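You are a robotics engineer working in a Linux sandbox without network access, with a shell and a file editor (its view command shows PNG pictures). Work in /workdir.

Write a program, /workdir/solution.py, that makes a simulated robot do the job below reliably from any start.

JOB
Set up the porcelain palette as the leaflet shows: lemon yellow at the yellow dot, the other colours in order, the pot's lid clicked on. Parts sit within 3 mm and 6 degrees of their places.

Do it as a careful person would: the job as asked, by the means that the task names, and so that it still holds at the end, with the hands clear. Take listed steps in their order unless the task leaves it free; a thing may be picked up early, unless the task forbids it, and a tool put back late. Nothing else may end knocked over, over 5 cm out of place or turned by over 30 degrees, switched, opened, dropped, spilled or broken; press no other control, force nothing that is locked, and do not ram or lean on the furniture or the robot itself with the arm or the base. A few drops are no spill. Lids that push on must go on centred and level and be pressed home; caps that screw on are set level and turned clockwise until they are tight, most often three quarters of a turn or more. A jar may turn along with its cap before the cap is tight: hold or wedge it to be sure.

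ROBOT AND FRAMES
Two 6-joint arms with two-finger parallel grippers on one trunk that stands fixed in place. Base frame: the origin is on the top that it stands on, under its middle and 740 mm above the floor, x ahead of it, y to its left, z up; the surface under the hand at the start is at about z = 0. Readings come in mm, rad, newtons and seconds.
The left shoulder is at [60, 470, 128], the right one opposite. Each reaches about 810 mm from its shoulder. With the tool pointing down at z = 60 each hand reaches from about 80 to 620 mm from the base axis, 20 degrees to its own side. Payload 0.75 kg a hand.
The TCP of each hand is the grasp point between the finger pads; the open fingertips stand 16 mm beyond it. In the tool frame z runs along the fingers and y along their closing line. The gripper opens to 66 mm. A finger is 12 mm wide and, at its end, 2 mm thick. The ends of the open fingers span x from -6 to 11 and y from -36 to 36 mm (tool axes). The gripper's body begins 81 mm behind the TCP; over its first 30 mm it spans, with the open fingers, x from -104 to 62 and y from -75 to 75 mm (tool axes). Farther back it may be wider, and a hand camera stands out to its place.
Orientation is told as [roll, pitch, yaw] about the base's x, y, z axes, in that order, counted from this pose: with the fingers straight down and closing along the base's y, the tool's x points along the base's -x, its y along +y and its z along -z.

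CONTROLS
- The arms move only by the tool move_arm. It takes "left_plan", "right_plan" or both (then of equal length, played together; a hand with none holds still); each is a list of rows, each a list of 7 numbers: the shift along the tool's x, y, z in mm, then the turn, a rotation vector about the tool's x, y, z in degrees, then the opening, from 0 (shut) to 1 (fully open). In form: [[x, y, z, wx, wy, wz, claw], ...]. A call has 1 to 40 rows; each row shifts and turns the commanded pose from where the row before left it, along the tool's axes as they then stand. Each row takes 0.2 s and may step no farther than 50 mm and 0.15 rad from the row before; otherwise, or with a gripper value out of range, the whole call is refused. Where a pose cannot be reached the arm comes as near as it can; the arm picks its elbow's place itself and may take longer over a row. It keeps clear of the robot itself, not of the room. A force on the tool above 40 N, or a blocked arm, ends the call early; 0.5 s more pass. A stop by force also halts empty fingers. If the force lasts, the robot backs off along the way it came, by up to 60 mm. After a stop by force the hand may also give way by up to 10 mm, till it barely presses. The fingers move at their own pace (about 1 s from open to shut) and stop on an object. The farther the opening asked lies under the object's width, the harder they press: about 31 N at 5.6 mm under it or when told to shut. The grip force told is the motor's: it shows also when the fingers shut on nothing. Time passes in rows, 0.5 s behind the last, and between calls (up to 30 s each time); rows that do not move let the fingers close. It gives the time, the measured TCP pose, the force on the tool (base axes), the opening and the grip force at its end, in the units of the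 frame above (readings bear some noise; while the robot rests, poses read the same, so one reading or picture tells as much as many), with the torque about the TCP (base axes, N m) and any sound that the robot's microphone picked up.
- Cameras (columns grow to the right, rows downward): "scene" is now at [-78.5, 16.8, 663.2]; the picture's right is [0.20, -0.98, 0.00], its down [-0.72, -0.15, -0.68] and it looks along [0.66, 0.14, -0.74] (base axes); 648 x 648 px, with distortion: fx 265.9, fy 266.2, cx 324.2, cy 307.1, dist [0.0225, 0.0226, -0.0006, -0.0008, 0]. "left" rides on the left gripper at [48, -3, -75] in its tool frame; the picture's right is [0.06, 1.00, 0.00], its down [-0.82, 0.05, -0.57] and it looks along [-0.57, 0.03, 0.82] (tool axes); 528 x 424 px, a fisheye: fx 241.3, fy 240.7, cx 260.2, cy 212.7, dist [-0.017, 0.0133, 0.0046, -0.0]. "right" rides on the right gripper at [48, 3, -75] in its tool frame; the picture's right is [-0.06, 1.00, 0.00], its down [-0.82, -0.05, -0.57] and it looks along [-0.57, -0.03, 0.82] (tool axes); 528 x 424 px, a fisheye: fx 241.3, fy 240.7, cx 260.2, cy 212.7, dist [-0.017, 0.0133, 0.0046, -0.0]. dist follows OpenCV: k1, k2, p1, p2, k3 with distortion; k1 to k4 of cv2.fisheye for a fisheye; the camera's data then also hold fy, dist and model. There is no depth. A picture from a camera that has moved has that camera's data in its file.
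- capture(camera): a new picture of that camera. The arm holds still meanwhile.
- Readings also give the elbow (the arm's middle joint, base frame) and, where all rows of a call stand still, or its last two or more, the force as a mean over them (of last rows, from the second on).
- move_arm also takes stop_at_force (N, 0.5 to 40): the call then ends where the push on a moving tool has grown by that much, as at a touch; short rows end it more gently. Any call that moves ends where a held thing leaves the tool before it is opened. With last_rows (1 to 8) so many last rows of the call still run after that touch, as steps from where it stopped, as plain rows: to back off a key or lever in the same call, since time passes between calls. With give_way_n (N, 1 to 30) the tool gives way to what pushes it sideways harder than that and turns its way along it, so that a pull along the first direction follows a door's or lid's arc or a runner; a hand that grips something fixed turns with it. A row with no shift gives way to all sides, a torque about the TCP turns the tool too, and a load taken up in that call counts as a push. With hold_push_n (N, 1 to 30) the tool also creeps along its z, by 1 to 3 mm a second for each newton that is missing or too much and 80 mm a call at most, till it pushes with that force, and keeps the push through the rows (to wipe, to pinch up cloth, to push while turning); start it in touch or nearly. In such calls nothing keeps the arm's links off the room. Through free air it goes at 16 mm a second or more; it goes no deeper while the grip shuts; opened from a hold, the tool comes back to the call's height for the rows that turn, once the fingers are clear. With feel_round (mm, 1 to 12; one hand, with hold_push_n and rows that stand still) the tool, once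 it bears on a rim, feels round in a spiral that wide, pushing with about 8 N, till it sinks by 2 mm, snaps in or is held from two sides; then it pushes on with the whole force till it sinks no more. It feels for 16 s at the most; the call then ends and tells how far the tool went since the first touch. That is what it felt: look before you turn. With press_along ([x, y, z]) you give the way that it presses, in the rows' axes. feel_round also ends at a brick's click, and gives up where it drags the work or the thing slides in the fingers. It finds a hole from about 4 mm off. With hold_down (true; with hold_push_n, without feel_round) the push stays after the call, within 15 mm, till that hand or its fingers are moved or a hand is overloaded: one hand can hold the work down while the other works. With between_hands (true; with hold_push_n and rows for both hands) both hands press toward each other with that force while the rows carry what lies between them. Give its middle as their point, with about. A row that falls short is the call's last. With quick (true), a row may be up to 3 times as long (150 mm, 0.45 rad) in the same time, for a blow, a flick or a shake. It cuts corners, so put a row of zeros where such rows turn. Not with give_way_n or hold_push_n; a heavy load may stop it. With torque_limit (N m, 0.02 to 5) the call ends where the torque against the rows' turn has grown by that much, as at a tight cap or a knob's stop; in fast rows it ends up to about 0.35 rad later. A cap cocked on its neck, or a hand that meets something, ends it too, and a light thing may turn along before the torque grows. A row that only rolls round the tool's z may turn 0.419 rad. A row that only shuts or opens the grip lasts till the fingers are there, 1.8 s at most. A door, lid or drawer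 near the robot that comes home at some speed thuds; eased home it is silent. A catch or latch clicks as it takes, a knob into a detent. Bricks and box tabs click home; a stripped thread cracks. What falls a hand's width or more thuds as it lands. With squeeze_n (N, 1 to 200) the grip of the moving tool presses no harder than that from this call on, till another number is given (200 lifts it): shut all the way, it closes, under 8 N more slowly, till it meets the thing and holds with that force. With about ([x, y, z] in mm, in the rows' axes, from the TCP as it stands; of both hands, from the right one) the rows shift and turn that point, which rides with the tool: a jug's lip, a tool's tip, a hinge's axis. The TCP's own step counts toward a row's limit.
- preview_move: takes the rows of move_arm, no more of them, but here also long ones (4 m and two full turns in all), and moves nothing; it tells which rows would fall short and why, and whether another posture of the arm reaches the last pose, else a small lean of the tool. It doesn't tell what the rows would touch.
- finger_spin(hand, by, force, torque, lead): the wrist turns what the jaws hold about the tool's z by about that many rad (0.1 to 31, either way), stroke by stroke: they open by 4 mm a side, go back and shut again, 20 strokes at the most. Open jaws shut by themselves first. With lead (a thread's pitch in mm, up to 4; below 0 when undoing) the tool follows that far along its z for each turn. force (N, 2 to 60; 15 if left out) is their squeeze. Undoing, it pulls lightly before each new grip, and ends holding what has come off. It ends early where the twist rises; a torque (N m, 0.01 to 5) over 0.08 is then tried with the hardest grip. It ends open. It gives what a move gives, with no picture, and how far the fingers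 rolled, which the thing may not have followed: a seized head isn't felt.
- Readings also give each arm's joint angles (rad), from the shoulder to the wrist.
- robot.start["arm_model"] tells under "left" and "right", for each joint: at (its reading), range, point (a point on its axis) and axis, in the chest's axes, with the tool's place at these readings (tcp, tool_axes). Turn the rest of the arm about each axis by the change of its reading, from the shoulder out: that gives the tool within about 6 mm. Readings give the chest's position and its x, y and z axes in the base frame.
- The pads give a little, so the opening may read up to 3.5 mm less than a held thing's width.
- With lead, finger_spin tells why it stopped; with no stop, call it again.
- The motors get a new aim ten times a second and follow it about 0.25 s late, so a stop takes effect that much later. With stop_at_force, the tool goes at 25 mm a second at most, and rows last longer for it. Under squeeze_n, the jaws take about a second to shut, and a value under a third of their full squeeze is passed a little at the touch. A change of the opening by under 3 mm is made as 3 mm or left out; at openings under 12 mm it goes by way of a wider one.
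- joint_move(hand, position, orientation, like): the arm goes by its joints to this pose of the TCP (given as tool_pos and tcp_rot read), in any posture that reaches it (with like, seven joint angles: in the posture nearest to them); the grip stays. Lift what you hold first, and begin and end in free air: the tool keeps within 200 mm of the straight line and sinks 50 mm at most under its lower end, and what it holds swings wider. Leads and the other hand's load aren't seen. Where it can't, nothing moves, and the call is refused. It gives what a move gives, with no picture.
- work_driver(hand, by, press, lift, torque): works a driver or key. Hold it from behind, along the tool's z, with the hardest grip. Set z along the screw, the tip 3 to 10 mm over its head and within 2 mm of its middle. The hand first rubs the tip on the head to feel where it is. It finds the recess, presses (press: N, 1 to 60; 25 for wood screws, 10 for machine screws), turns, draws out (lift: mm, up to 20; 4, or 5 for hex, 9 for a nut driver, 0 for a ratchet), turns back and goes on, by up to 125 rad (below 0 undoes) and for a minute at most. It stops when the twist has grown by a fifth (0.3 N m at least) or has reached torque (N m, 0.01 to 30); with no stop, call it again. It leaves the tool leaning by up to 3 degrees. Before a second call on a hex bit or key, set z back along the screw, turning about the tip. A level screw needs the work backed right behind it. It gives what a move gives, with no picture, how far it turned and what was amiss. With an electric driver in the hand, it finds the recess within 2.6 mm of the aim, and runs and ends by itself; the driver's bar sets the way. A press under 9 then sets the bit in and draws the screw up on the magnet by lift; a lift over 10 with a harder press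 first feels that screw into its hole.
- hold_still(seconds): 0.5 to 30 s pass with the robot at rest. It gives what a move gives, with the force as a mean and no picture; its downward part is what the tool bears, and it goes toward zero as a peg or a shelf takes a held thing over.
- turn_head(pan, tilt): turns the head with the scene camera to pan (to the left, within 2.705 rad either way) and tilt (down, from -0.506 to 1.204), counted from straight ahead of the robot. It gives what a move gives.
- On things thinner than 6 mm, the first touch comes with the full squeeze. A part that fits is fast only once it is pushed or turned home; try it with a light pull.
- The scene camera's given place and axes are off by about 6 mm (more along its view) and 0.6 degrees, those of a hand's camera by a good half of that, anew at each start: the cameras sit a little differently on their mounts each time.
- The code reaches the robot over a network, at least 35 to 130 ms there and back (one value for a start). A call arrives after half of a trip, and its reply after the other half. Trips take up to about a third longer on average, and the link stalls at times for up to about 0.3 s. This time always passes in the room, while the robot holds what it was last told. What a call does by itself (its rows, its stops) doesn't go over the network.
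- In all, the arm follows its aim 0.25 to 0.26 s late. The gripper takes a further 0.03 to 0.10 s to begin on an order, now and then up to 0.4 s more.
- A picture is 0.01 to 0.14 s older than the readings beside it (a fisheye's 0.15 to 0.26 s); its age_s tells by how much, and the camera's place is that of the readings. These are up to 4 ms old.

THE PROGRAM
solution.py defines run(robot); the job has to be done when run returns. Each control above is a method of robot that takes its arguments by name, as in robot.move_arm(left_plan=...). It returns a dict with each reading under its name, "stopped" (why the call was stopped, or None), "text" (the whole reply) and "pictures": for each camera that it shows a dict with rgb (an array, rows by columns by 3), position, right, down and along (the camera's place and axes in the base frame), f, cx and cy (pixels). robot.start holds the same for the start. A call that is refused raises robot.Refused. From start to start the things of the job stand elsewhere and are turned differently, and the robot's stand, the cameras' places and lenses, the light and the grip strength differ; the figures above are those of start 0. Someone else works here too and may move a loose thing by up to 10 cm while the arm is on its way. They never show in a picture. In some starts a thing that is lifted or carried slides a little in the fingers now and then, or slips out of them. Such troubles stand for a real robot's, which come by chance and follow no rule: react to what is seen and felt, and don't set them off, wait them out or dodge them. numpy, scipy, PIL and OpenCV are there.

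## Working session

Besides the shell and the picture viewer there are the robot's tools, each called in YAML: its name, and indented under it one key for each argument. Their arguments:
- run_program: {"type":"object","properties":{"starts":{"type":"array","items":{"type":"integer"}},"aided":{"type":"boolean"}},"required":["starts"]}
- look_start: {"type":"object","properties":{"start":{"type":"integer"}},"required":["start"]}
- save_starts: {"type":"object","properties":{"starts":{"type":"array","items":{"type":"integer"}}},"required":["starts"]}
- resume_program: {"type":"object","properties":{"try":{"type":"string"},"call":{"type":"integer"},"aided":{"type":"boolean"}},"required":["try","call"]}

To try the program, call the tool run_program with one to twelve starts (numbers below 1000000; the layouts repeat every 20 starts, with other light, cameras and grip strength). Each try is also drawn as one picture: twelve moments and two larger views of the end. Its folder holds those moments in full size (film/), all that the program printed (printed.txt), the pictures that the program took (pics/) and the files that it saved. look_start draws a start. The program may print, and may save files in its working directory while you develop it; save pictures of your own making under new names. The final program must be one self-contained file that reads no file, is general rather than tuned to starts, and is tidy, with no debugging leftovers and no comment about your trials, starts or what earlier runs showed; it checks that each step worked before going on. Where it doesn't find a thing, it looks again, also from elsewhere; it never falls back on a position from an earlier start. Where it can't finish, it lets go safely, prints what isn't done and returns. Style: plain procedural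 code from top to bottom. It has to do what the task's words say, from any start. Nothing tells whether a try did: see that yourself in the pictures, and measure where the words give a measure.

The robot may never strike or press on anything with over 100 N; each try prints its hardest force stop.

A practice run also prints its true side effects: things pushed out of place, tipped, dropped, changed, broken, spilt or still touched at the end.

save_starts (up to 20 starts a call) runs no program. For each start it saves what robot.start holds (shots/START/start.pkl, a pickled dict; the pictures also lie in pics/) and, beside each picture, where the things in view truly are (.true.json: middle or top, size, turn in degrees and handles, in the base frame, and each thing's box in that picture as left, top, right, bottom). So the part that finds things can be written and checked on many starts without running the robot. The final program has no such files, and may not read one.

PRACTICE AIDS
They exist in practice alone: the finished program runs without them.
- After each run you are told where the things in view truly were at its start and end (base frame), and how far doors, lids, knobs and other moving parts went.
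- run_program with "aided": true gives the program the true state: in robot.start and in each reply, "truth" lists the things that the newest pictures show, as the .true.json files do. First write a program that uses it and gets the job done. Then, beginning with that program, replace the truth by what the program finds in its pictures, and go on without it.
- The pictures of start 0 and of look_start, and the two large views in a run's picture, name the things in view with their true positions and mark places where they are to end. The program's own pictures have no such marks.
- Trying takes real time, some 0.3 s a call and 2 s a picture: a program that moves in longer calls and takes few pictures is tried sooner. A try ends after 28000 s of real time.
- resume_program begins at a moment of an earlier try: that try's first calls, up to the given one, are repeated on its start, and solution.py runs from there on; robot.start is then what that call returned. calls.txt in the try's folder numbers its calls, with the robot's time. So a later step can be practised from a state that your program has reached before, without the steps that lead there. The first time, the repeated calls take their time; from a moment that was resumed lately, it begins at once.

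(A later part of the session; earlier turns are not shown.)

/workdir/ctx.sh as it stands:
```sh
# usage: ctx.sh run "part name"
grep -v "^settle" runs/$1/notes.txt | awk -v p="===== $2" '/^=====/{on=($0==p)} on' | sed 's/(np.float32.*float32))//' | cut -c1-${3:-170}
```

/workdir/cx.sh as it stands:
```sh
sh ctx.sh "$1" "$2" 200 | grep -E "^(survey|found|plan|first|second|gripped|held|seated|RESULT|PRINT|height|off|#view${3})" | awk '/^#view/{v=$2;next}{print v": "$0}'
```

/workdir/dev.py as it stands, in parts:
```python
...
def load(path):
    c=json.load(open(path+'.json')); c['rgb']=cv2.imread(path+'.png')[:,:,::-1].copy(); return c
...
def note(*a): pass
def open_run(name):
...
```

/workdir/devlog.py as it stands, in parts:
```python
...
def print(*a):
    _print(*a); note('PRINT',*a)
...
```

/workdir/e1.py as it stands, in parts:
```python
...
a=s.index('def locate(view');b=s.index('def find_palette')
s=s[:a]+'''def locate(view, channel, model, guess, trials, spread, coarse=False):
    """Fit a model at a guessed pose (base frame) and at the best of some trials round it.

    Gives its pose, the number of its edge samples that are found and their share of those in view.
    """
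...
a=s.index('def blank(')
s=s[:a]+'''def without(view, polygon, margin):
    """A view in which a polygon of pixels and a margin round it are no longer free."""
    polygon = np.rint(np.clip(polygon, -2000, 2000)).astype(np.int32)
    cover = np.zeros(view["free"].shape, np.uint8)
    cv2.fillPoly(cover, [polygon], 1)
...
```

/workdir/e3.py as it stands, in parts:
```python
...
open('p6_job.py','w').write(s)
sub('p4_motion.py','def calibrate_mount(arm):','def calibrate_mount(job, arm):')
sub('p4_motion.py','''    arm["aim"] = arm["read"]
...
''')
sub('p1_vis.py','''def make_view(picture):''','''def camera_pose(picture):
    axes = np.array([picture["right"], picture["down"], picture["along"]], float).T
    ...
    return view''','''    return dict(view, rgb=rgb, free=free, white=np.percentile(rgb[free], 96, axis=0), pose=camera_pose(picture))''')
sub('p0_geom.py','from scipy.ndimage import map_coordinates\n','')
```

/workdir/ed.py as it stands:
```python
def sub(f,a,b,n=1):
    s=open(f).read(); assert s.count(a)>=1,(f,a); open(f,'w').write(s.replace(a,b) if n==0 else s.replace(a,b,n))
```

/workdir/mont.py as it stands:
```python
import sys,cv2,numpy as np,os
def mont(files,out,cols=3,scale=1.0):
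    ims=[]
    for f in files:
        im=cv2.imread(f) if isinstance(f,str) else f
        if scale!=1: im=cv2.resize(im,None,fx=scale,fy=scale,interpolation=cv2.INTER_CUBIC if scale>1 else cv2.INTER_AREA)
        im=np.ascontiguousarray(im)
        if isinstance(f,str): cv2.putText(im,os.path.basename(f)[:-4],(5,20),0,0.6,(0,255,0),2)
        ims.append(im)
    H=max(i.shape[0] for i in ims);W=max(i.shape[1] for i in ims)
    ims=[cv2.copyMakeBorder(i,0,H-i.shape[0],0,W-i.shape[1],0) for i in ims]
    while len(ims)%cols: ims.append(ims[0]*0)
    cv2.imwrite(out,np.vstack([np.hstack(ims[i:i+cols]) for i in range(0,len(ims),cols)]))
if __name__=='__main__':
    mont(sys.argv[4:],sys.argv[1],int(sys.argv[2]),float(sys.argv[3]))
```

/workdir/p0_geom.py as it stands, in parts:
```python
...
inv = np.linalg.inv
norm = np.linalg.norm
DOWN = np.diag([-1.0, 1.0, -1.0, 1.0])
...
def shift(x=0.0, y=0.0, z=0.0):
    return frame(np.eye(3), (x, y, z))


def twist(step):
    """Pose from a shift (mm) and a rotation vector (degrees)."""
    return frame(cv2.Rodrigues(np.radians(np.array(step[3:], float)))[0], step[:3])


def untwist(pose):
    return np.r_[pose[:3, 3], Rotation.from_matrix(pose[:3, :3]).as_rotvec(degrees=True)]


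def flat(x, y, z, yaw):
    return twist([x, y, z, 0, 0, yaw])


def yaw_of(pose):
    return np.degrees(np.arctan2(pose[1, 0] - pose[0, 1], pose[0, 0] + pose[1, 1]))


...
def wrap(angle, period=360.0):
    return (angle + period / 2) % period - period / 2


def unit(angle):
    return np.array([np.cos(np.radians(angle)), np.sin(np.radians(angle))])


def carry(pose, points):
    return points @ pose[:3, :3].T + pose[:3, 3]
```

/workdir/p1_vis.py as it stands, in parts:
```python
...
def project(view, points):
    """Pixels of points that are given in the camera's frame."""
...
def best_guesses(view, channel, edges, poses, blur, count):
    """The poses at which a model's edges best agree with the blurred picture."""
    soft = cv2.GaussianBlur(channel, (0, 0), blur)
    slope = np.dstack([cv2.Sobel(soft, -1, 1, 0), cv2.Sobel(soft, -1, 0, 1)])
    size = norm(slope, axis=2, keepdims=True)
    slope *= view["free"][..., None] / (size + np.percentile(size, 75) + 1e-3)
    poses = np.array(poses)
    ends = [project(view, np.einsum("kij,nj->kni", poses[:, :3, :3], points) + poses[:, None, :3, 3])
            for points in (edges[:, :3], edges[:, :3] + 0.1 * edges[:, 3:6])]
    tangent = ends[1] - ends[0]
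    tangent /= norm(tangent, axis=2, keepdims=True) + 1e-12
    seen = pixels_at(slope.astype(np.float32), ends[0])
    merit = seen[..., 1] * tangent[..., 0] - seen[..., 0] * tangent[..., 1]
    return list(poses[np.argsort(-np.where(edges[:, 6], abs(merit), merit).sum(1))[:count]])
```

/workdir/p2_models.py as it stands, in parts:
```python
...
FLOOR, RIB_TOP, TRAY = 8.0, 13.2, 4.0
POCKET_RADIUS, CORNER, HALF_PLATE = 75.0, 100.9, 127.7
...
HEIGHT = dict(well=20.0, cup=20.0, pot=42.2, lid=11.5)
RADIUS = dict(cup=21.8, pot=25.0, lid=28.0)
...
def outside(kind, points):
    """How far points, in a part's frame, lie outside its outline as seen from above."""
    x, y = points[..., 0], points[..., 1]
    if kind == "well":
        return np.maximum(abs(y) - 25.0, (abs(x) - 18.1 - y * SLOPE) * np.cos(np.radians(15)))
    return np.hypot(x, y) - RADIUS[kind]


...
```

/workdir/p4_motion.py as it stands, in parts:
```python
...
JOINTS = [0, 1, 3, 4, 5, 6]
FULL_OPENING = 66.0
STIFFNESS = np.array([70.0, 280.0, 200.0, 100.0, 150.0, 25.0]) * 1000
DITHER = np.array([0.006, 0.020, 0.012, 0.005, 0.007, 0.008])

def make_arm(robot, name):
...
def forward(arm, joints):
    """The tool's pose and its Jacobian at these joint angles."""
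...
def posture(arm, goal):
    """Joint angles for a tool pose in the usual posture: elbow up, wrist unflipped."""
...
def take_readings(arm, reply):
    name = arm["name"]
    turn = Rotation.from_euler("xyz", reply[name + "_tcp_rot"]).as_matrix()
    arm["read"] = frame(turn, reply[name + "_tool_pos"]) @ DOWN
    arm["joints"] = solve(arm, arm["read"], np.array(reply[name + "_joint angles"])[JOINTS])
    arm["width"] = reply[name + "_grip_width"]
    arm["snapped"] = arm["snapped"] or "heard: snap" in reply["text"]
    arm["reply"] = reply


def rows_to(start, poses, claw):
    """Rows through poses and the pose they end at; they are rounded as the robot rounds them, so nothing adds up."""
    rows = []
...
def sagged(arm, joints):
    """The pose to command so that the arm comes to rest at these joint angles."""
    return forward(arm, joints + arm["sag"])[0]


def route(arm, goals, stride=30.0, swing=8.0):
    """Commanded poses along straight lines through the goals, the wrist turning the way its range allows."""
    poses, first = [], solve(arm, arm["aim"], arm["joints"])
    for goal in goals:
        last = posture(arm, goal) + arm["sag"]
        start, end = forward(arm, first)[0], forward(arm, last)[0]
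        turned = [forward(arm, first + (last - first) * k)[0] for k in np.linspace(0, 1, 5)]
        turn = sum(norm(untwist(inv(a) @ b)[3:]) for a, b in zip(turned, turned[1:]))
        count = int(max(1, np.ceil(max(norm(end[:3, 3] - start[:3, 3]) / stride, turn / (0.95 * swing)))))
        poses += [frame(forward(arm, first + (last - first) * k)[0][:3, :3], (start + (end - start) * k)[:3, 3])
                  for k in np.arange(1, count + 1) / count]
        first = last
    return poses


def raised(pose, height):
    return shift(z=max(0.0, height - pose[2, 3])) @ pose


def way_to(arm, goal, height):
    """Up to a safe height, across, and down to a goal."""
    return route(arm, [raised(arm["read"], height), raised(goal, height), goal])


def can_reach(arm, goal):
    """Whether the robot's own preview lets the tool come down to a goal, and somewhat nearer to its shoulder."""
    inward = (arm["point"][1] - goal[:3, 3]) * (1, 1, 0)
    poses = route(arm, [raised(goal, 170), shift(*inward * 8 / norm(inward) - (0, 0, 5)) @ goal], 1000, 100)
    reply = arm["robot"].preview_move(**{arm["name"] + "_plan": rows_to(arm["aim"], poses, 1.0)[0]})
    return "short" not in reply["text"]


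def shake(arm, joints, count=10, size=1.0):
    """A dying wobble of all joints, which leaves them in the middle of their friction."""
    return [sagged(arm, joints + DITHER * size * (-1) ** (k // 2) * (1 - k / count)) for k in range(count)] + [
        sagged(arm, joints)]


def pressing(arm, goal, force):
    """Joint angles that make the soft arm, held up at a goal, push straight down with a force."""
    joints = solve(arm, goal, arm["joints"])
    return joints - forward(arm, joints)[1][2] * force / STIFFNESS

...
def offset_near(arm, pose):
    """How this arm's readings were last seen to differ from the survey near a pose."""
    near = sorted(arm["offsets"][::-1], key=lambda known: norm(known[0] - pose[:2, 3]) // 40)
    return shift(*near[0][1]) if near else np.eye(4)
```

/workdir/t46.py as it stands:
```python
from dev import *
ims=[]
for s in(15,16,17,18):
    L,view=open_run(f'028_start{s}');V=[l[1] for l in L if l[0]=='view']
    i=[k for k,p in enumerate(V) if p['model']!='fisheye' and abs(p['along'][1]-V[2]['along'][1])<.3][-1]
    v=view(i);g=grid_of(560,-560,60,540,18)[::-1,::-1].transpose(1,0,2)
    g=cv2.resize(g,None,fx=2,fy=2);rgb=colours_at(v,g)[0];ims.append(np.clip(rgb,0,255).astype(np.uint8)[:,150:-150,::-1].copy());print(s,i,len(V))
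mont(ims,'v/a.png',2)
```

```bash
cd /workdir && sh cx.sh 028_start15 violet | tail -22; echo; sh cx.sh 028_start15 "cup 2" | head -30; echo; sh cx.sh 028_start15 "cup 3" | head -14; echo; sh cx.sh 028_start15 ultramarine | head -60
```

```text
91: held [ 0.3 -0.5  1.2  0.   0.7  0.1] [16, 72] 0.88 49.30
91: PRINT violet: dropped on purpose
92: survey [347.4  74.6] 4.70  12 13 1.23
93: survey [349.9  74.9] 4.69  12 13 1.23
94: survey [344.6  75.1] 4.73  12 13 1.23
95: survey [347.4  74.6] 4.72  12 13 1.23
105: PRINT violet: not found
106: survey [347.5  74.6] 4.72  12 13 1.23
107: survey [350.1  74.9] 4.71  12 13 1.23
108: survey [344.8  75.2] 4.73  12 13 1.23
109: survey [347.2  74.6] 4.71  12 13 1.23
119: PRINT violet: not found
120: survey [347.2  74.6] 4.71  12 13 1.23
121: survey [349.9  74.8] 4.68  12 13 1.23
122: survey [344.8  75.1] 4.72  12 13 1.23
123: survey [347.5  74.7] 4.67  12 13 1.23
133: PRINT violet: not found
134: survey [347.3  74.7] 4.68  12 13 1.23
135: survey [350.   74.9] 4.67  12 13 1.23
136: survey [344.5  75.2] 4.74  12 13 1.23
137: survey [347.4  74.6] 4.68  12 13 1.23
147: PRINT violet: not found

298: survey [348.3  74.6] 4.45  7 7 0.89
298: plan left 0.00 True [0. 0. 0.]
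299: found 3.09 {'violet': 0.84}
299: first [350.5  83.3   8.3] [-1.6  2.6  5.2] [-5.7 -0.3] -0.01 45 0.47
299: found 15.20 {'violet': 1.18}
299: first [348.7  83.6  20.8] [-3.3  2.8 17.7] [-0.1 -4.4] 0.00 46 0.44
299: found 28.00 {'violet': 0.78}
299: first [348.   83.   26.3] [-4.   2.3 23.3] [2.6 1.5] 0.00 45 0.43
299: found 3.09 {'violet': 0.84}
299: first [347.8  85.3  20.8] [-4.2  4.6 17.7] [ 10.5 -19.1] -2.15 53 0.51
299: found 15.20 {'violet': 1.18}
299: first [346.3  83.8  22.1] [-5.7  3.1 19.1] [21.6 -5. ] 8.34 53 0.51
299: found 28.00 {'violet': 0.78}
299: first [341.4  78.8  42.6] [-10.6  -1.9  39.5] [-6.5 10.7] -2.10 55 0.57
299: PRINT cup 2: not where it was seen
300: survey [348.3  74.6] 4.46  7 7 0.62
300: plan left 0.00 True [  0.   0. -90.]
301: found 2.74 {'pot': 1.0, 'cup 2': 1.01}
301: first [437.1 297.9   3.5] [-3.3 -0.8  0.8] [-0.6 -1.2] -0.00 102 0.98
301: plan left -1.00 True [  0.   0. -90.]
302: second [437.2 295.    3.9] [-1.2 -1. ] -0.01 90 0.87 30.00
302: gripped 42.90 29.70
303: held [-0.1 -1.2  0.6  0.3  0.3  0. ] [14, 57] 0.70 42.90
303: PRINT cup 2: dropped on purpose
304: survey [348.2  74.6] 4.43  6 7 1.01
305: survey [351.2  74.9] 4.37  6 7 1.01
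306: survey [345.4  75. ] 4.41  6 7 1.01
307: survey [348.4  74.6] 4.46  6 7 1.01
308: PRINT cup 2: no grip is free and within reach
309: survey [348.4  74.6] 4.47  6 7 0.94

323: survey [351.1  75. ] 4.37  6 6 0.64
323: plan left 0.27 True [  0. -10.   0.]
324: found 3.09 {'violet': 0.74}
324: first [355.3  82.8   4. ] [1.3 0.  1. ] [ 3.1 -2.6] -0.02 50 0.48
324: found 15.20 {'violet': 1.07}
324: first [354.5  82.4   8.3] [ 0.5 -0.3  5.2] [ 2.  -2.7] -0.02 46 0.44
324: found 28.00 {'violet': 0.73}
324: first [348.   82.6  36.3] [-6.  -0.2 33.2] [-0.2  1.3] 0.00 35 0.34
324: found 3.09 {'violet': 0.74}
324: first [345.7  84.   19.3] [-8.3  1.2 16.2] [ 18.8 -11. ] -7.12 52 0.50
324: found 15.20 {'violet': 1.07}
324: first [346.2  84.2  18.8] [-7.8  1.5 15.7] [ 16.3 -13.1] 6.18 52 0.50
324: found 28.00 {'violet': 0.73}
324: first [339.5  83.6  32.7] [-14.5   0.9  29.6] [-7.7 -3. ] -9.34 65 0.68

148: survey [347.4  74.6] 4.69  12 13 1.16
148: plan right 3.88 False [0. 0. 0.]
149: found 7.41 {'ultramarine': 1.11, 'burnt sienna': 0.73, 'lamp black': 0.69, 'lid': 1.05, 'cup 4': 1.02}
149: first [ 341.2 -139.     7.1] [-0.4 -1.2 -0.3] [-0.5  0.9] 83.46 100 0.89
149: plan right 2.88 False [0. 0. 0.]
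150: second [ 339.9 -138.3    6.9] [-0.4  0.9] 83.66 97 0.87 30.00
150: gripped 49.30 29.60
151: held [-0.2 -0.2 -0.  -0.1  0.2 -0. ] [80, 78] 0.92 49.30
152: survey [347.4  74.6] 4.69  12 13 1.17
152: plan left 0.85 True [  0. -10.   0.]
153: found -3.14 {'ultramarine': 1.0, 'burnt sienna': 0.67}
153: first [152.9 -83.   -2.8] [-1.2 -2.6  0.3] [-2.5 -1. ] -65.09 99 0.88
153: plan left -0.12 True [  0. -10.   0.]
154: second [150.5 -84.   -2.2] [-3.3 -1.9] -65.04 104 0.93 30.00
154: gripped 49.30 30.30
155: held [-0.  -0.2  0.5  0.3  0.   0.4] [63, 75] 0.88 49.30
155: PRINT ultramarine: dropped on purpose
156: survey [347.5  74.6] 4.67  12 13 1.02
156: plan left 0.64 True [  0. -10.   0.]
157: found 0.52 {'ultramarine': 1.02}
157: first [170.9 -57.8  -2.9] [-1.5  3.1 -3.5] [-2.5 -1.5] -79.52 100 0.89
157: plan left -0.74 True [  0. -10.   0.]
158: second [167.9 -58.4  -2.3] [-4.  -2.5] -79.19 106 0.95 22.48
158: gripped 49.30 30.10
159: held [-0.1 -0.5  0.7 -0.3  0.1  0.3] [48, 75] 0.90 49.30
160: held [-0.3 -0.   0.5  0.1  0.2  0.1] [50, 51] 0.60 49.30
161: held [-0.4 -1.3  0.3 -0.1 -0.9  1.8] [17, 16, 18, 33] 0.39 49.30 SLID [ 1.7 -0.3  1.  -1.2 12.   1.4]
161: PRINT ultramarine: has slid too far in the fingers
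162: survey [347.1  74.9] 4.74  12 13 1.16
162: plan left 0.46 True [  0. -10.   0.]
163: found -7.90 {'ultramarine': 1.06}
163: first [173.3 -60.4  -2.8] [3.8 0.2 5.1] [-2.9 -1.7] -78.84 102 0.91
163: plan left -0.73 True [  0. -10.   0.]
164: second [171.1 -61.3  -2. ] [-3.6 -2. ] -78.89 103 0.92 30.00
164: gripped 49.30 29.70
165: held [ 0.4 -0.4  0.6 -0.3 -0.   0.5] [30, 76] 0.92 49.30
166: held [-0.2  0.1  0.4  0.2 -0.1  0.2] [52, 54] 0.63 49.30
167: held [-0.2  0.1 -0.1 -0.7  2.1 -0.6] [27, 53] 0.65 49.30 SLID [-0.2  0.1 -0.1 -0.7  2.1 -0.6]
167: off [ 2.5  1.7  5.2 -0.   1.1 -0.5]
168: held [-2.2 -1.  -0.3 -1.  -0.8  2.3] [8, 30, 32, 52] 0.60 49.30 SLID [ 2.6  0.3 -4.3  0.  12.9  0.2]
168: PRINT ultramarine: has slid too far in the fingers
169: survey [347.   75.2] 4.79  12 13 1.18
169: plan left 0.50 True [  0. -10.   0.]
170: found -0.50 {'ultramarine': 0.97}
170: first [176.8 -61.4  -3.2] [ 4.1  1.8 -2.7] [-2.6 -1.3] -77.87 101 0.90
170: plan left -0.72 True [  0. -10.   0.]
171: second [173.8 -62.1  -2.6] [-3.5 -2.2] -77.71 106 0.95 27.11
171: gripped 49.30 29.60
172: held [-0.1 -0.3  1.   0.1  0.   0.5] [32, 75] 0.90 49.30
173: held [-0.2  0.   0.3 -0.1  0.2  0.1] [49, 51] 0.59 49.30
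174: held [-0.2  0.1  0.1 -0.4  0.9 -0.3] [48, 54] 0.58 49.30
174: off [ 2.9  1.8  5.7  0.8 -0.6 -0.6]
175: held [-1.  -0.3 -1.  -0.3  0.4 -1.1] [11, 16, 20, 28] 0.35 49.30 SLID [-5.1 -1.5  1.3 -1.2  7.7  1.3]
175: off [-1.5 -7.3 -0.4 -1.5  7.9  0.9]
176: held [-0.9 -0.1 -0.2  1.1 -0.5 -2.3] [8, 19, 27, 28] 0.35 49.30 SLID [-3.3  0.4  0.9 -1.3  0.3  1.1]
176: off [-7.9  3.2 -1.3 -2.   0.9  1.6]
177: held [-0.5 -0.7  0.3 -1.1  0.3  1.3] [11, 22, 24, 23] 0.31 49.00 SLID [ 0.5 -0.6 -0.4 -1.1  0.4  1. ]
177: off [-2.7 -1.2 -2.6 -1.4  0.7  1.5]
178: held [-0.2 -0.2  0.2 -0.1  0.6  0.8] [23, 30, 29, 28] 0.30 49.00
178: PRINT ultramarine: not clearly seen in the hand
```

```bash
cd /workdir && python t46.py
```

```text
15 369 381
16 395 407
17 471 482
18 316 317
```

View /workdir/v/a.png

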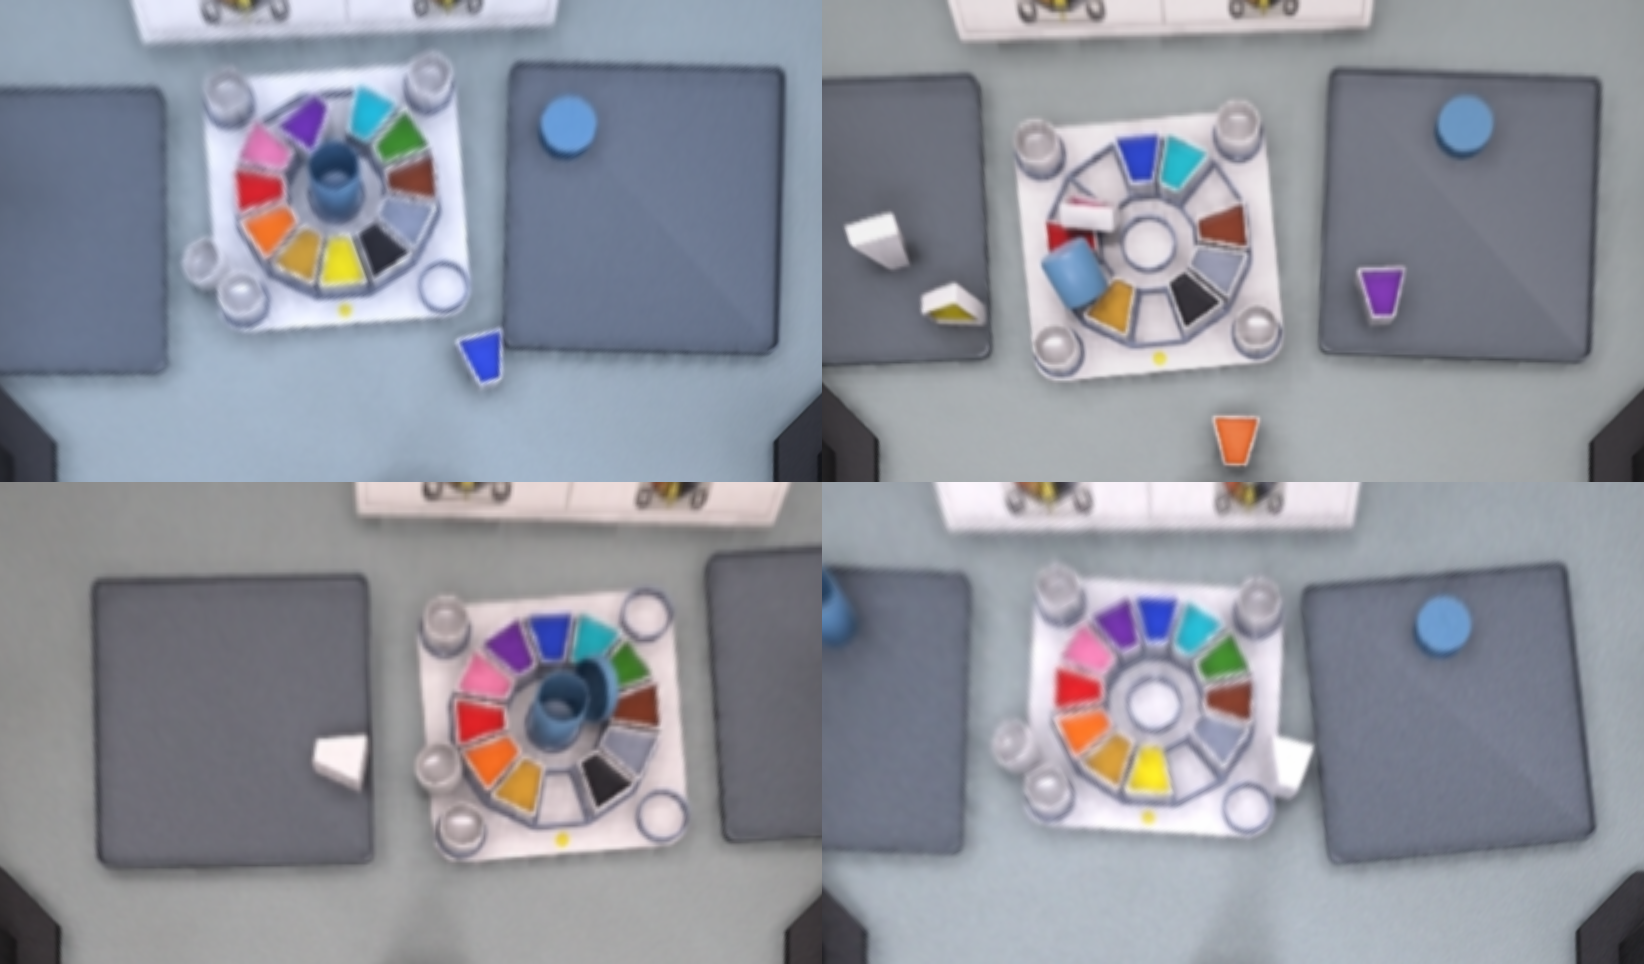

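```bash
cd /workdir && cat > t47.py <<'E'
from dev import *
L,view=open_run('028_start15')
ims=[]
for i in (92,102,103,160,161,167):
    v=view(i);im=np.clip(v['rgb'],0,255).astype(np.uint8)[:,:,::-1]
    if v['model']!='fisheye': im=cv2.resize(im[220:432,200:464],None,fx=2,fy=2,interpolation=cv2.INTER_CUBIC)
    im=np.ascontiguousarray(im);cv2.putText(im,str(i),(5,20),0,.7,(0,255,0),2);ims.append(im)
mont(ims,'v/a.png',3)
E
python t47.py
```

```text
(no output)
```

View /workdir/v/a.png

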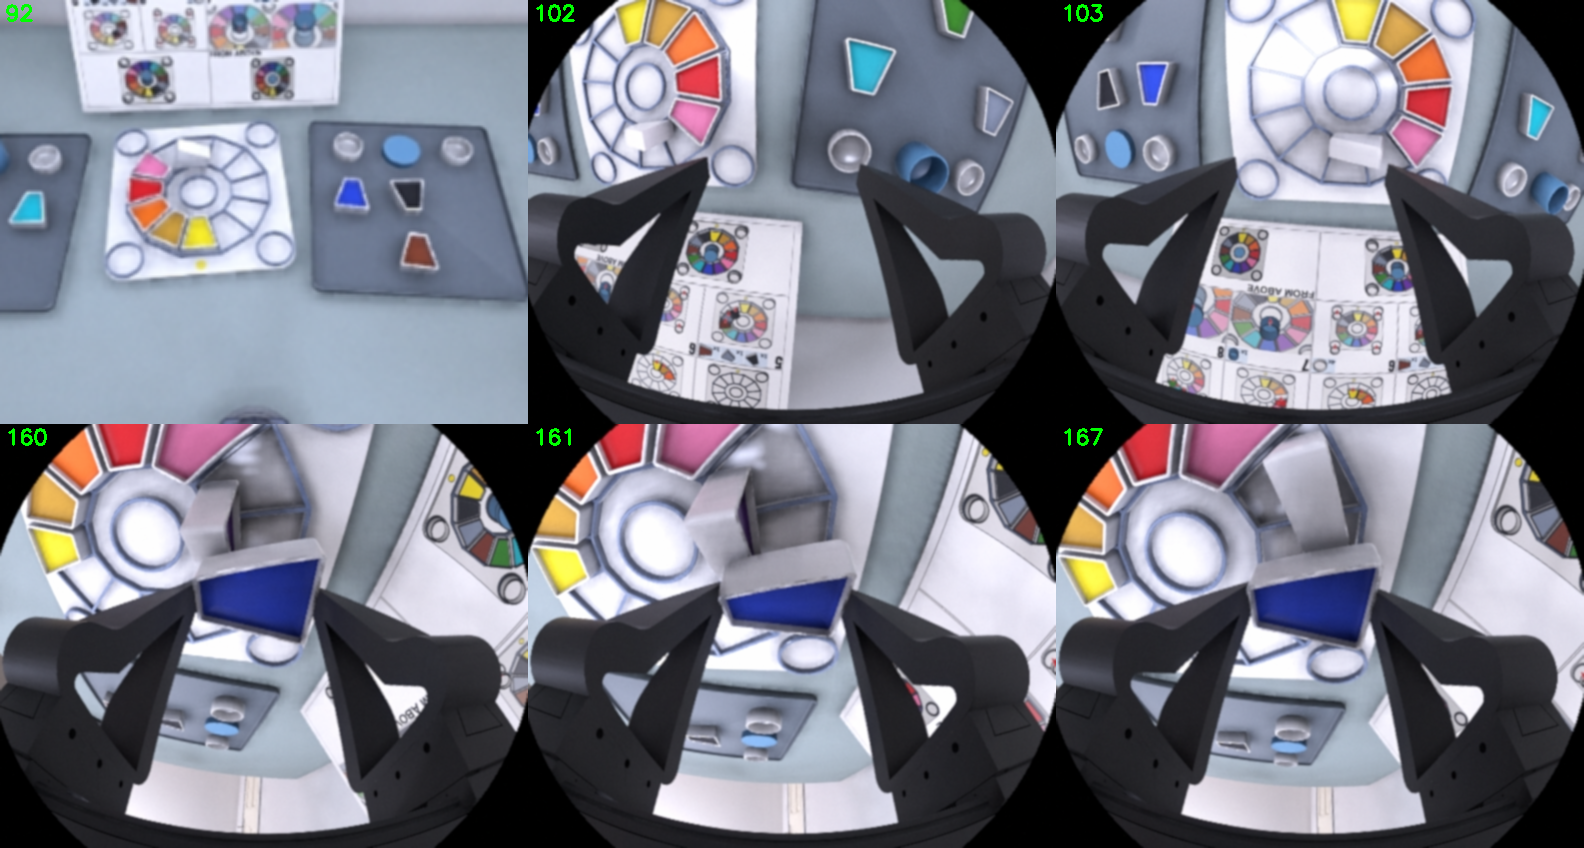

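```bash
cd /workdir && cat > t48.py <<'E'
import pickle,glob,numpy as np
np.set_printoptions(precision=1,suppress=True,linewidth=170)
A=[];B=[]
for f in sorted(glob.glob('runs/02[679]_*/log.pkl')):
    L=[l[1] for l in pickle.load(open(f,'rb')) if l[0]=='note']
    for i,l in enumerate(L):
        if l[0]=='gripped':
            s=[];
            for m in L[i+1:i+14]:
                if m[0]=='settle': s.append(m[1])
                if m[0]=='palette' and s: A.append([*s[0],*m[1],len(s)]);break
                if m[0] in('survey','PRINT'):
                    if s:B.append(s[0])
                    break
A=np.array(A);B=np.array(B);print(len(A),len(B))
q=[0,1,5,50,95,99,100]
print('read miss z',np.percentile(A[:,2],q));print('read miss xy',np.percentile(np.hypot(A[:,0],A[:,1]),q))
print('palette z',np.percentile(A[:,5],q));print('palette xy',np.percentile(np.hypot(A[:,3],A[:,4]),q))
print('true height err',np.percentile(A[:,2]-A[:,5],q));print('tilt',np.percentile(np.hypot(A[:,6],A[:,7]),q));print('spare z',np.percentile(B[:,2],q))
E
python t48.py
```

```text
243 59
read miss z [-14.6 -11.2  -8.6  -3.2   1.7   3.    3.8]
read miss xy [0.1 0.1 0.3 1.  2.6 3.  3.6]
palette z [-5.3 -4.6 -2.9  0.1  2.3  3.9  5.6]
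palette xy [ 0.1  0.1  0.3  2.   7.6 13.5 27.7]
true height err [-15.8 -12.3  -8.6  -3.3   2.7   4.8   8.3]
tilt [0.5 0.6 0.9 2.4 5.  5.8 5.9]
spare z [-9.4 -9.3 -8.2 -4.6 -0.9 -0.4 -0.3]
```

```bash
cd /workdir && cat > t49.py <<'E'
from dev import *
class R: pass
for f in sorted(glob.glob('runs/02[679]_*/log.pkl')):
    s=int(f.split('start')[1].split('/')[0]);r=R();r.start=pickle.load(open(f'shots/{s}/start.pkl','rb'))
    arms={n:make_arm(r,n) for n in('left','right')}
    L=[l[1] for l in pickle.load(open(f,'rb')) if l[0]=='note'];D={'left':[],'right':[]};cur=None;last=None
    for l in L:
        if l[0]=='plan': cur=l[1]
        if l[0]=='RESULT' and l[1]=='lid': break
        if l[0]=='settle' and norm(l[1])<1.5: D[cur].append((l[3],l[2]))
    for n,d in D.items():
        q=np.array([x[0] for x in d]);S=np.array([x[1] for x in d])
        J=np.array([forward(arms[n],x)[1][2] for x in q]);z=(J*S/1e3).sum(1)
        reach=J[:,1]
        c=np.polyfit(abs(reach),z,1);res=z-np.polyval(c,abs(reach))
        print(s,n,len(d),'mean sag',S.mean(0).round(1),'sd',S.std(0).round(1),'z',z.mean().round(1),z.std().round(1),'fit',np.polyval(c,[250,550]).round(1),res.std().round(1))
E
python t49.py
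```

```text
5 left 32 mean sag [  0.  -20.1  -7.4   0.1  -0.6  -0. ] sd [0.8 5.  2.1 1.6 2.2 1.7] z 12.3 4.3 fit [ 3.  15.3] 1.2
5 right 43 mean sag [  0.2 -18.   -7.7   0.3  -0.1   0.7] sd [0.8 4.7 1.5 2.3 2.  2.3] z 10.8 4.1 fit [ 3.5 14.6] 0.9
6 left 83 mean sag [ -0.  -18.3  -8.3   0.9  -0.2  -0.3] sd [0.6 4.1 1.6 1.1 1.1 1.9] z 10.5 3.4 fit [ 3.8 14.9] 0.8
6 right 32 mean sag [ -0.2 -18.2  -8.5   0.5  -0.1  -0.5] sd [0.6 4.1 1.9 1.6 1.5 1.5] z 11.9 4.4 fit [ 2.8 14.4] 0.7
7 left 53 mean sag [ -0.1 -17.6  -7.5   0.5  -0.7   0.5] sd [0.7 4.  1.2 1.1 1.4 1.7] z 9.8 3.2 fit [ 3.7 14.2] 0.6
7 right 33 mean sag [  0.1 -19.6  -8.6   0.3  -0.6   0.6] sd [0.7 5.1 1.8 1.6 1.9 1.7] z 13.0 4.7 fit [ 3.1 15. ] 1.3
8 left 88 mean sag [ -0.1 -18.2  -7.5   0.6  -0.5  -0.3] sd [0.8 4.2 1.2 1.1 1.3 1.7] z 10.3 3.3 fit [ 3.4 14.4] 0.8
8 right 42 mean sag [  0.3 -19.2  -7.4   0.1  -2.2   0. ] sd [0.4 4.3 1.3 1.6 1.4 2.1] z 12.3 4.3 fit [ 2.9 14.6] 0.7
10 left 79 mean sag [ -0.2 -17.4  -7.5   1.   -0.3  -0.8] sd [0.6 3.8 1.1 1.3 1.7 1.6] z 9.6 2.9 fit [ 3.5 14.3] 0.6
10 right 24 mean sag [ -0.1 -17.5  -7.3  -0.   -1.6   0.7] sd [0.7 4.8 1.7 1.4 1.8 2.2] z 10.9 4.8 fit [ 2.4 14.5] 0.8
11 left 47 mean sag [ -0.  -17.7  -7.9   0.8  -0.4  -0. ] sd [1.  4.9 1.8 1.1 2.  2. ] z 10.2 3.9 fit [ 3.9 14.3] 0.9
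11 right 41 mean sag [ -0.  -19.   -8.1   0.2  -0.5  -0.5] sd [0.7 4.4 1.9 1.5 2.3 1.6] z 11.8 4.2 fit [ 3.4 14.8] 0.9
12 left 42 mean sag [  0.1 -18.4  -7.8   0.1  -1.2  -0.6] sd [0.7 4.7 1.3 1.4 1.5 1.3] z 11.3 4.3 fit [ 3.4 14.7] 1.1
12 right 58 mean sag [  0.2 -18.9  -7.5  -0.   -1.    0.1] sd [0.7 4.7 1.9 1.3 1.8 1.5] z 11.4 4.0 fit [ 3.4 14.8] 1.0
13 left 46 mean sag [  0.4 -16.7  -7.7   0.8  -1.    0. ] sd [1.3 4.6 1.6 1.3 1.7 1.5] z 9.7 3.8 fit [ 3.5 14. ] 0.9
13 right 38 mean sag [ -0.2 -19.3  -7.1  -0.1  -1.3   0.2] sd [0.8 4.3 1.7 1.3 1.9 1.4] z 11.3 3.6 fit [ 3.3 14.7] 0.8
14 left 53 mean sag [ -0.2 -17.4  -7.5   1.1   0.3  -0.9] sd [1.2 3.9 1.4 1.4 1.6 1.5] z 9.6 3.1 fit [ 4.2 13.8] 0.7
14 right 46 mean sag [  0.  -18.8  -8.4  -0.3  -0.3   0.3] sd [0.6 4.1 1.9 1.4 1.5 1.4] z 12.2 4.2 fit [ 2.9 14.5] 1.1
9 left 54 mean sag [  0.1 -16.3  -7.5   0.6  -1.1  -0.2] sd [1.1 4.8 2.  1.2 1.8 1.7] z 9.1 3.4 fit [ 3.1 14.3] 1.2
9 right 29 mean sag [  0.2 -19.4  -8.4   1.1  -0.8  -0.9] sd [0.9 3.7 2.4 1.1 2.  1.7] z 12.4 4.0 fit [ 2.2 14.9] 0.9
16 left 69 mean sag [ -0.3 -16.3  -6.8   0.2  -0.8  -0.2] sd [0.9 4.  1.5 1.4 1.9 1.7] z 8.5 2.8 fit [ 3.5 13.8] 0.7
16 right 25 mean sag [  0.3 -19.   -7.2   0.3  -0.1   0.7] sd [1.5 6.  2.3 1.9 2.  2.7] z 11.2 4.5 fit [ 2.6 15.3] 1.2
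18 left 51 mean sag [ -0.1 -18.1  -7.    0.6  -1.3   0.1] sd [0.9 5.1 2.1 1.1 2.1 1.4] z 10.1 3.9 fit [ 3.4 14.8] 1.3
18 right 28 mean sag [ -0.3 -18.6  -7.3   0.4  -1.4  -0.6] sd [1.2 4.6 2.6 2.  2.1 3.1] z 11.2 4.4 fit [ 2.5 14.8] 1.3
19 left 61 mean sag [ -0.2 -18.2  -6.8   0.8  -0.6  -0.6] sd [1.  4.6 2.1 1.4 1.8 1.5] z 10.1 3.9 fit [ 3.2 14.8] 1.1
19 right 33 mean sag [ -0.2 -18.2  -8.1   0.   -0.1  -0.2] sd [1.  5.2 2.4 1.2 2.2 2. ] z 11.2 4.9 fit [ 3. 15.] 1.5
```

```bash
cd /workdir && cat > t49.py <<'E'
from dev import *
class R: pass
X=[];Y=[];Jz=[];G=[]
for f in sorted(glob.glob('runs/02[679]_*/log.pkl')):
    s=int(f.split('start')[1].split('/')[0]);r=R();r.start=pickle.load(open(f'shots/{s}/start.pkl','rb'))
    arms={n:make_arm(r,n) for n in('left','right')}
    L=[l[1] for l in pickle.load(open(f,'rb')) if l[0]=='note'];cur=None
    for l in L:
        if l[0]=='plan': cur=l[1]
        if l[0]=='RESULT' and l[1]=='lid': break
        if l[0]=='settle' and norm(l[1])<1.2:
            T,J=forward(arms[cur],l[3]);d=carry(T,np.array([0,0,-100.]))-T[:3,3]
            Jw=J[2]+np.cross(J[3:].T,d)[:,2]
            X.append([J[2],Jw]);Y.append(l[2]);G.append(s)
X=np.array(X);Y=np.array(Y);G=np.array(G);print(len(X))
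z=(X[:,0]*Y).sum(1)/1e3
for name,F in(('tool',lambda j:X[:,0,j:j+1]),('wrist',lambda j:X[:,1,j:j+1]),('tool+c',lambda j:np.c_[X[:,0,j],np.ones(len(X))]),('wrist+c',lambda j:np.c_[X[:,1,j],np.ones(len(X))]),('all',lambda j:np.c_[X[:,0,j],X[:,1,j],np.ones(len(X))])):
    P=np.zeros_like(Y);cs=[]
    for j in(1,2,3,4):
        c=np.linalg.lstsq(F(j),Y[:,j],rcond=None)[0];P[:,j]=F(j)@c;cs.append(c*100)
    rz=(X[:,0]*(Y-P)).sum(1)/1e3
    print(name,[np.round(c,2) for c in cs],(Y-P).std(0),'z res',rz.std().round(2),np.percentile(rz,[0,1,99,100]))
print(X[:,0].mean(0),X[:,0].std(0))
E
python t49.py
```

```text
896
tool [array([4.07]), array([2.76]), array([3.75]), array([2.31])] [0.86 1.97 1.61 1.2  1.68 1.78] z res 1.04 [-4.44 -3.05  2.5   4.23]
wrist [array([4.12]), array([2.82]), array([7.51]), array([4.63])] [0.86 1.83 1.54 1.2  1.68 1.78] z res 0.9 [-4.61 -2.32  2.45  4.24]
tool+c [array([4.09, 9.24]), array([   1.88, -246.2 ]), array([ 3.42, 33.01]), array([  1.88, -55.82])] [0.86 1.97 1.57 1.2  1.67 1.78] z res 1.01 [-4.4  -2.89  2.46  4.3 ]
wrist+c [array([  4.44, 148.32]), array([2.82, 1.71]), array([ 6.84, 33.  ]), array([  3.76, -55.87])] [0.86 1.8  1.54 1.2  1.67 1.78] z res 0.9 [-4.71 -2.5   2.3   4.03]
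all [array([ -2.95,   7.57, 213.15]), array([ -1.68,   5.03, 139.56]), array([ 232.93, -459.35,   34.52]), array([-22.23,  48.27, -56.48])] [0.86 1.76 1.53 1.19 1.67 1.78] z res 0.88 [-4.89 -2.3   2.37  3.91]
[   0.   -442.58 -274.79    4.56   -5.69   -0.  ] [  0.   100.34  38.32  20.77  26.34   0.01]
```

```bash
cd /workdir && mkdir -p old1 && cp p?_*.py old1/ && cat ed.py && cat > e5.py <<'E'
from ed import sub
# geometry
sub('p0_geom.py','''    return np.degrees(np.arctan2(pose[1, 0] - pose[0, 1], pose[0, 0] + pose[1, 1]))''',
'''    return np.degrees(np.arctan2(pose[..., 1, 0] - pose[..., 0, 1], pose[..., 0, 0] + pose[..., 1, 1]))''')
sub('p0_geom.py','''    return points @ pose[:3, :3].T + pose[:3, 3]
''','''    return points @ pose[:3, :3].T + pose[:3, 3]


def carry_all(poses, points):
    """The points as each of a stack of poses carries them."""
    return points @ np.swapaxes(poses[..., :3, :3], -1, -2) + poses[..., None, :3, 3]


def apart(pose, other):
    """The level distance between poses."""
    return norm(pose[..., :2, 3] - other[..., :2, 3], axis=-1)
''')
sub('p1_vis.py','''    ends = [project(view, np.einsum("kij,nj->kni", poses[:, :3, :3], points) + poses[:, None, :3, 3])
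            for points in (edges[:, :3], edges[:, :3] + 0.1 * edges[:, 3:6])]
''','''    ends = [project(view, carry_all(poses, points)) for points in (edges[:, :3], edges[:, :3] + 0.1 * edges[:, 3:6])]
''')
# motion
sub('p4_motion.py','''DITHER =''','''DROOP = np.array([0, 41, 28, 37, 23, 0]) * 1e-6
DITHER =''')
sub('p4_motion.py','''    """The pose to command so that the arm comes to rest at these joint angles."""
    return forward(arm, joints + arm["sag"])[0]
''','''    """The pose to command so that the arm, which droops with its levers, comes to rest at these joint angles."""
    return forward(arm, joints + DROOP * forward(arm, joints)[1][2] + arm["sag"])[0]
''')
s=open('p4_motion.py').read()
a=s.index('def route(');b=s.index('def can_reach(')
s=s[:a]+'''def raised(pose, height):
    return shift(z=max(0.0, height - pose[2, 3])) @ pose


def route(arm, goals, stride=30.0, swing=8.0, least_height=None):
    """Commanded poses along straight lines through the goals, the wrist turning the way its range allows."""
    poses, first = [], arm["joints"]
    for goal in goals:
        last = posture(arm, goal)
        turned = [forward(arm, first + (last - first) * k)[0] for k in np.linspace(0, 1, 5)]
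        start, end = turned[0][:3, 3], turned[-1][:3, 3]
        turn = sum(norm(untwist(inv(a) @ b)[3:]) for a, b in zip(turned, turned[1:]))
        count = int(max(1, np.ceil(max(norm(end - start) / stride, turn / (0.95 * swing)))))
        for k in np.arange(1, count + 1) / count:
            joints, place = first + (last - first) * k, shift(*start + (end - start) * k)
            place = raised(place, least_height(place)) if least_height else place
            poses.append(shift(*(place - forward(arm, joints)[0])[:3, 3]) @ sagged(arm, joints))
        first = last
    return poses


def way_to(arm, goal):
    """For the empty hand: up to a safe height, across, and down to a goal."""
    return route(arm, [raised(arm["read"], SAFE_HEIGHT), raised(goal, SAFE_HEIGHT), goal])


'''+s[b:]
s=s.replace('FULL_OPENING = 66.0\n','FULL_OPENING = 66.0\nSAFE_HEIGHT = 90.0\n')
open('p4_motion.py','w').write(s)
sub('p4_motion.py','''    arm["reply"] = reply
''','''    arm["reply"] = reply
    if arm["part"]:
        carried = arm["read"] @ arm["held"]
        arm["part"]["pose"] = flat(*carried[:2, 3], TRAY, yaw_of(carried))
''')
E
python e5.py
cat > p5_plan.py <<'E'
# ---------------------------------------------------------------- choosing grips

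BLOCKED = 100.0
BODY = np.array([(x, y, -81.0) for x in (-104, -62, -20, 20, 62) for y in (-75, -37, 0, 37, 75)])
FLANKS = np.array([(x, y, -81.0) for x in (-35, 35) for y in (-75, 75)] + [(-20, 0, -200), (20, 0, -200)])
TIP_HEIGHT = dict(well=9.5, cup=9.5, pot=28.0, lid=2.5)
LEEWAY = np.array([shift(*15 * unit(angle)) for angle in range(0, 360, 90)])


def list_grips(kind):
    """Ways to hold a kind of part: the tool's pose in its frame, the width held, a cost, and if it can be seated so."""
    grips = []
    for yaw in range(0, 360, 90 if kind == "well" else 30):
        across = kind == "well" and yaw % 180 == 90
        width = 2 * RADIUS[kind] if kind != "well" else 39.0 if across else 50.0
        for lean in (0, 10, -10, 20, -20, -28):
            pose = flat(0, 0, TIP_HEIGHT[kind] + 4, yaw) @ DOWN @ twist([0, 0, 0, 0, lean, 0]) @ shift(-3, 0, -12.3)
            cost = (lean / 20) ** 2 + 0.5 * across
            grips.append(dict(name=(yaw, lean), pose=pose, width=width, cost=cost, seats=not across))
    return grips


def finger_room(pose, grip, others):
    """The least gap between the other parts and the closed fingers or the gripper's body, on a part at a pose."""
    fingers = [(x, side * (grip["width"] / 2 + thickness), z) for side in (-1, 1)
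               for x, thickness, z in ((-2, 2, 16), (3, 2, 16), (8, 2, 16), (-4, 4, 4), (11, 4, 4),
                                       (-8, 9, -14), (16, 9, -14))]
    tool, room = pose @ grip["pose"], 30.0
    points = np.vstack([carry(tool, np.array(fingers, float)), carry(tool, BODY) - (0, 0, 12)])
    for kind, other in others:
        if apart(other, tool) < 170:
            local = carry(inv(other), points)
            room = min(room, outside(kind, local)[local[:, 2] < HEIGHT[kind] + 2].min(initial=room))
    return room


def ramp(value, start, limit):
    """A cost that grows from a start on and blocks at a limit."""
    share = np.maximum(0.0, (value - start) / (limit - start))
    return np.where(share < 1, 3 * share ** 2, BLOCKED)


def strain(job, arm, tools):
    """How awkward tool poses are: near the end of the reach or the roll, the arm's foot, the leaflet or the mast."""
    shoulder, body = arm["point"][1], carry_all(tools, BODY)
    wrist = tools[..., :3, 3] - 200 * tools[..., :3, 2] - shoulder
    roll = abs(wrap(yaw_of(tools @ DOWN) - np.degrees(np.arctan2(wrist[..., 1], wrist[..., 0]))))
    outward = tools[..., None, :2, 3] - shoulder[:2]
    inmost = ((carry_all(tools, FLANKS) - shoulder)[..., :2] * outward).sum(-1) / norm(outward, axis=-1)
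    return (ramp(norm(wrist + (0, 0, 45), axis=-1), 525, 592) + ramp(roll, 135, 166) + ramp(inmost.min(-1), 132, 108)
            + ramp((body[..., 0] - 0.5 * body[..., 2]).max(-1) - job["leaflet"], -15, 10)
            + ramp(norm(body[..., :2], axis=-1).min(-1), 80, 45) + ramp(body[..., 2].min(-1), 70, 45))


def other_parts(job, part):
    """The kinds and surveyed poses of what the gripper has to keep clear of."""
    return [(other["kind"], job["palette"] @ other["seat"] if other["placed"] else other["pose"])
            for other in job["parts"] if other is not part and (other["placed"] or other["pose"] is not None)]


def spare_places(job, others):
    """Poses on the table in front of the palette, and how crowded each is."""
    places = np.array([flat(x, y, 0, yaw) for x in range(110, 201, 15) for y in range(-200, 201, 40)
                       for yaw in range(0, 360, 30)])
    edge = abs((inv(job["palette"]) @ places)[:, :2, 3]).max(1) - HALF_PLATE
    crowd = np.min([apart(places, pose) for _, pose in others], axis=0)
    costs = ramp(edge, 60, 38) + ramp(crowd, 105, 70)
    return places[costs < BLOCKED], costs[costs < BLOCKED]


def plans_to(job, goals, extras, grips, others, final):
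    """For each arm and grip, the easiest of some goals, which have extra costs of their own."""
    plans = []
    for arm in job["arms"]:
        for grip in grips:
            costs = extras + grip["cost"] + strain(job, arm, goals @ grip["pose"])
            options = [(costs[k] + ramp(finger_room(goals[k], grip, others), 14, 4), k)
                       for k in np.argsort(costs)[:12] if costs[k] < BLOCKED]
            cost, best = min(options, default=(BLOCKED, 0))
            if cost < BLOCKED:
                plans.append(dict(arm=arm, grip=grip, goal=goals[best], cost=cost, final=final))
    return plans


def list_plans(job, part):
    """Ways to take a part to its seat or, for a new grip, to a spare place from which the rest is easy."""
    grips, others = list_grips(part["kind"]), other_parts(job, part)
    seats = np.array([job["palette"] @ part["seat"] @ flat(0, 0, 0, yaw)
                      for yaw in range(0, 360, 360 if part["kind"] == "well" else 30)])
    beside = [(kind, pose) for kind, pose in others if (part["kind"], kind) != ("lid", "pot")]
    plans = plans_to(job, seats, 0.0, [grip for grip in grips if grip["seats"]], beside, True)
    places, crowding = spare_places(job, others)
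    onward = np.full(len(places), BLOCKED)
    for plan in plans:
        tools = LEEWAY[:, None] @ places @ plan["grip"]["pose"]
        onward = np.minimum(onward, plan["cost"] + strain(job, plan["arm"], tools).mean(0))
    plans += plans_to(job, places, 3.0 + crowding + onward, grips, others, False)
    for plan in plans:
        plan["cost"] += 2 * part["failed"].count((plan["arm"]["name"], plan["grip"]["name"]))
    return plans


def choose_plan(job, plans, part):
    """The cheapest plan whose grip is free and within reach, both on the part and at the goal."""
    others = other_parts(job, part)
    costs = [plan["cost"] + strain(job, plan["arm"], part["pose"] @ plan["grip"]["pose"])
             + ramp(finger_room(part["pose"], plan["grip"], others), 14, 4) for plan in plans]
    for best in np.argsort(costs):
        plan, arm = plans[best], plans[best]["arm"]
        tools = [offset_near(arm, pose) @ pose @ plan["grip"]["pose"] for pose in (part["pose"], plan["goal"])]
        if costs[best] < 0.8 * BLOCKED and all(can_reach(arm, tool) for tool in tools):
            note("plan", arm["name"], float(costs[best]), plan["final"], plan["grip"]["name"], plan["goal"][:2, 3], yaw_of(plan["goal"]))
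            return plan
    raise RuntimeError("no grip is free and within reach")


def foot_height(place, others):
    """How high the foot of what is carried has to be at a place: a little over all that is near."""
    tops = [pose[2, 3] + HEIGHT[kind] + 25 * norm(pose[:2, 2]) - max(0.0, apart(place, pose) - 50 - RADIUS[kind])
            for kind, pose in others]
    return 16 + max([RIB_TOP] + tops)


E
grep -n "RADIUS\[" p?_*.py | cut -c1-170
```

```text
def sub(f,a,b,n=1):
    s=open(f).read(); assert s.count(a)>=1,(f,a); open(f,'w').write(s.replace(a,b) if n==0 else s.replace(a,b,n))
p2_models.py:35:    corners = well_corners() if kind == "well" else RADIUS[kind] * unit(np.arange(0, 360, 22.5)).T
p2_models.py:44:    return np.hypot(x, y) - RADIUS[kind]
p2_models.py:88:    radius, height = RADIUS[kind], HEIGHT[kind]
p5_plan.py:15:        width = 2 * RADIUS[kind] if kind != "well" else 39.0 if across else 50.0
p5_plan.py:119:    tops = [pose[2, 3] + HEIGHT[kind] + 25 * norm(pose[:2, 2]) - max(0.0, apart(place, pose) - 50 - RADIUS[kind])
```

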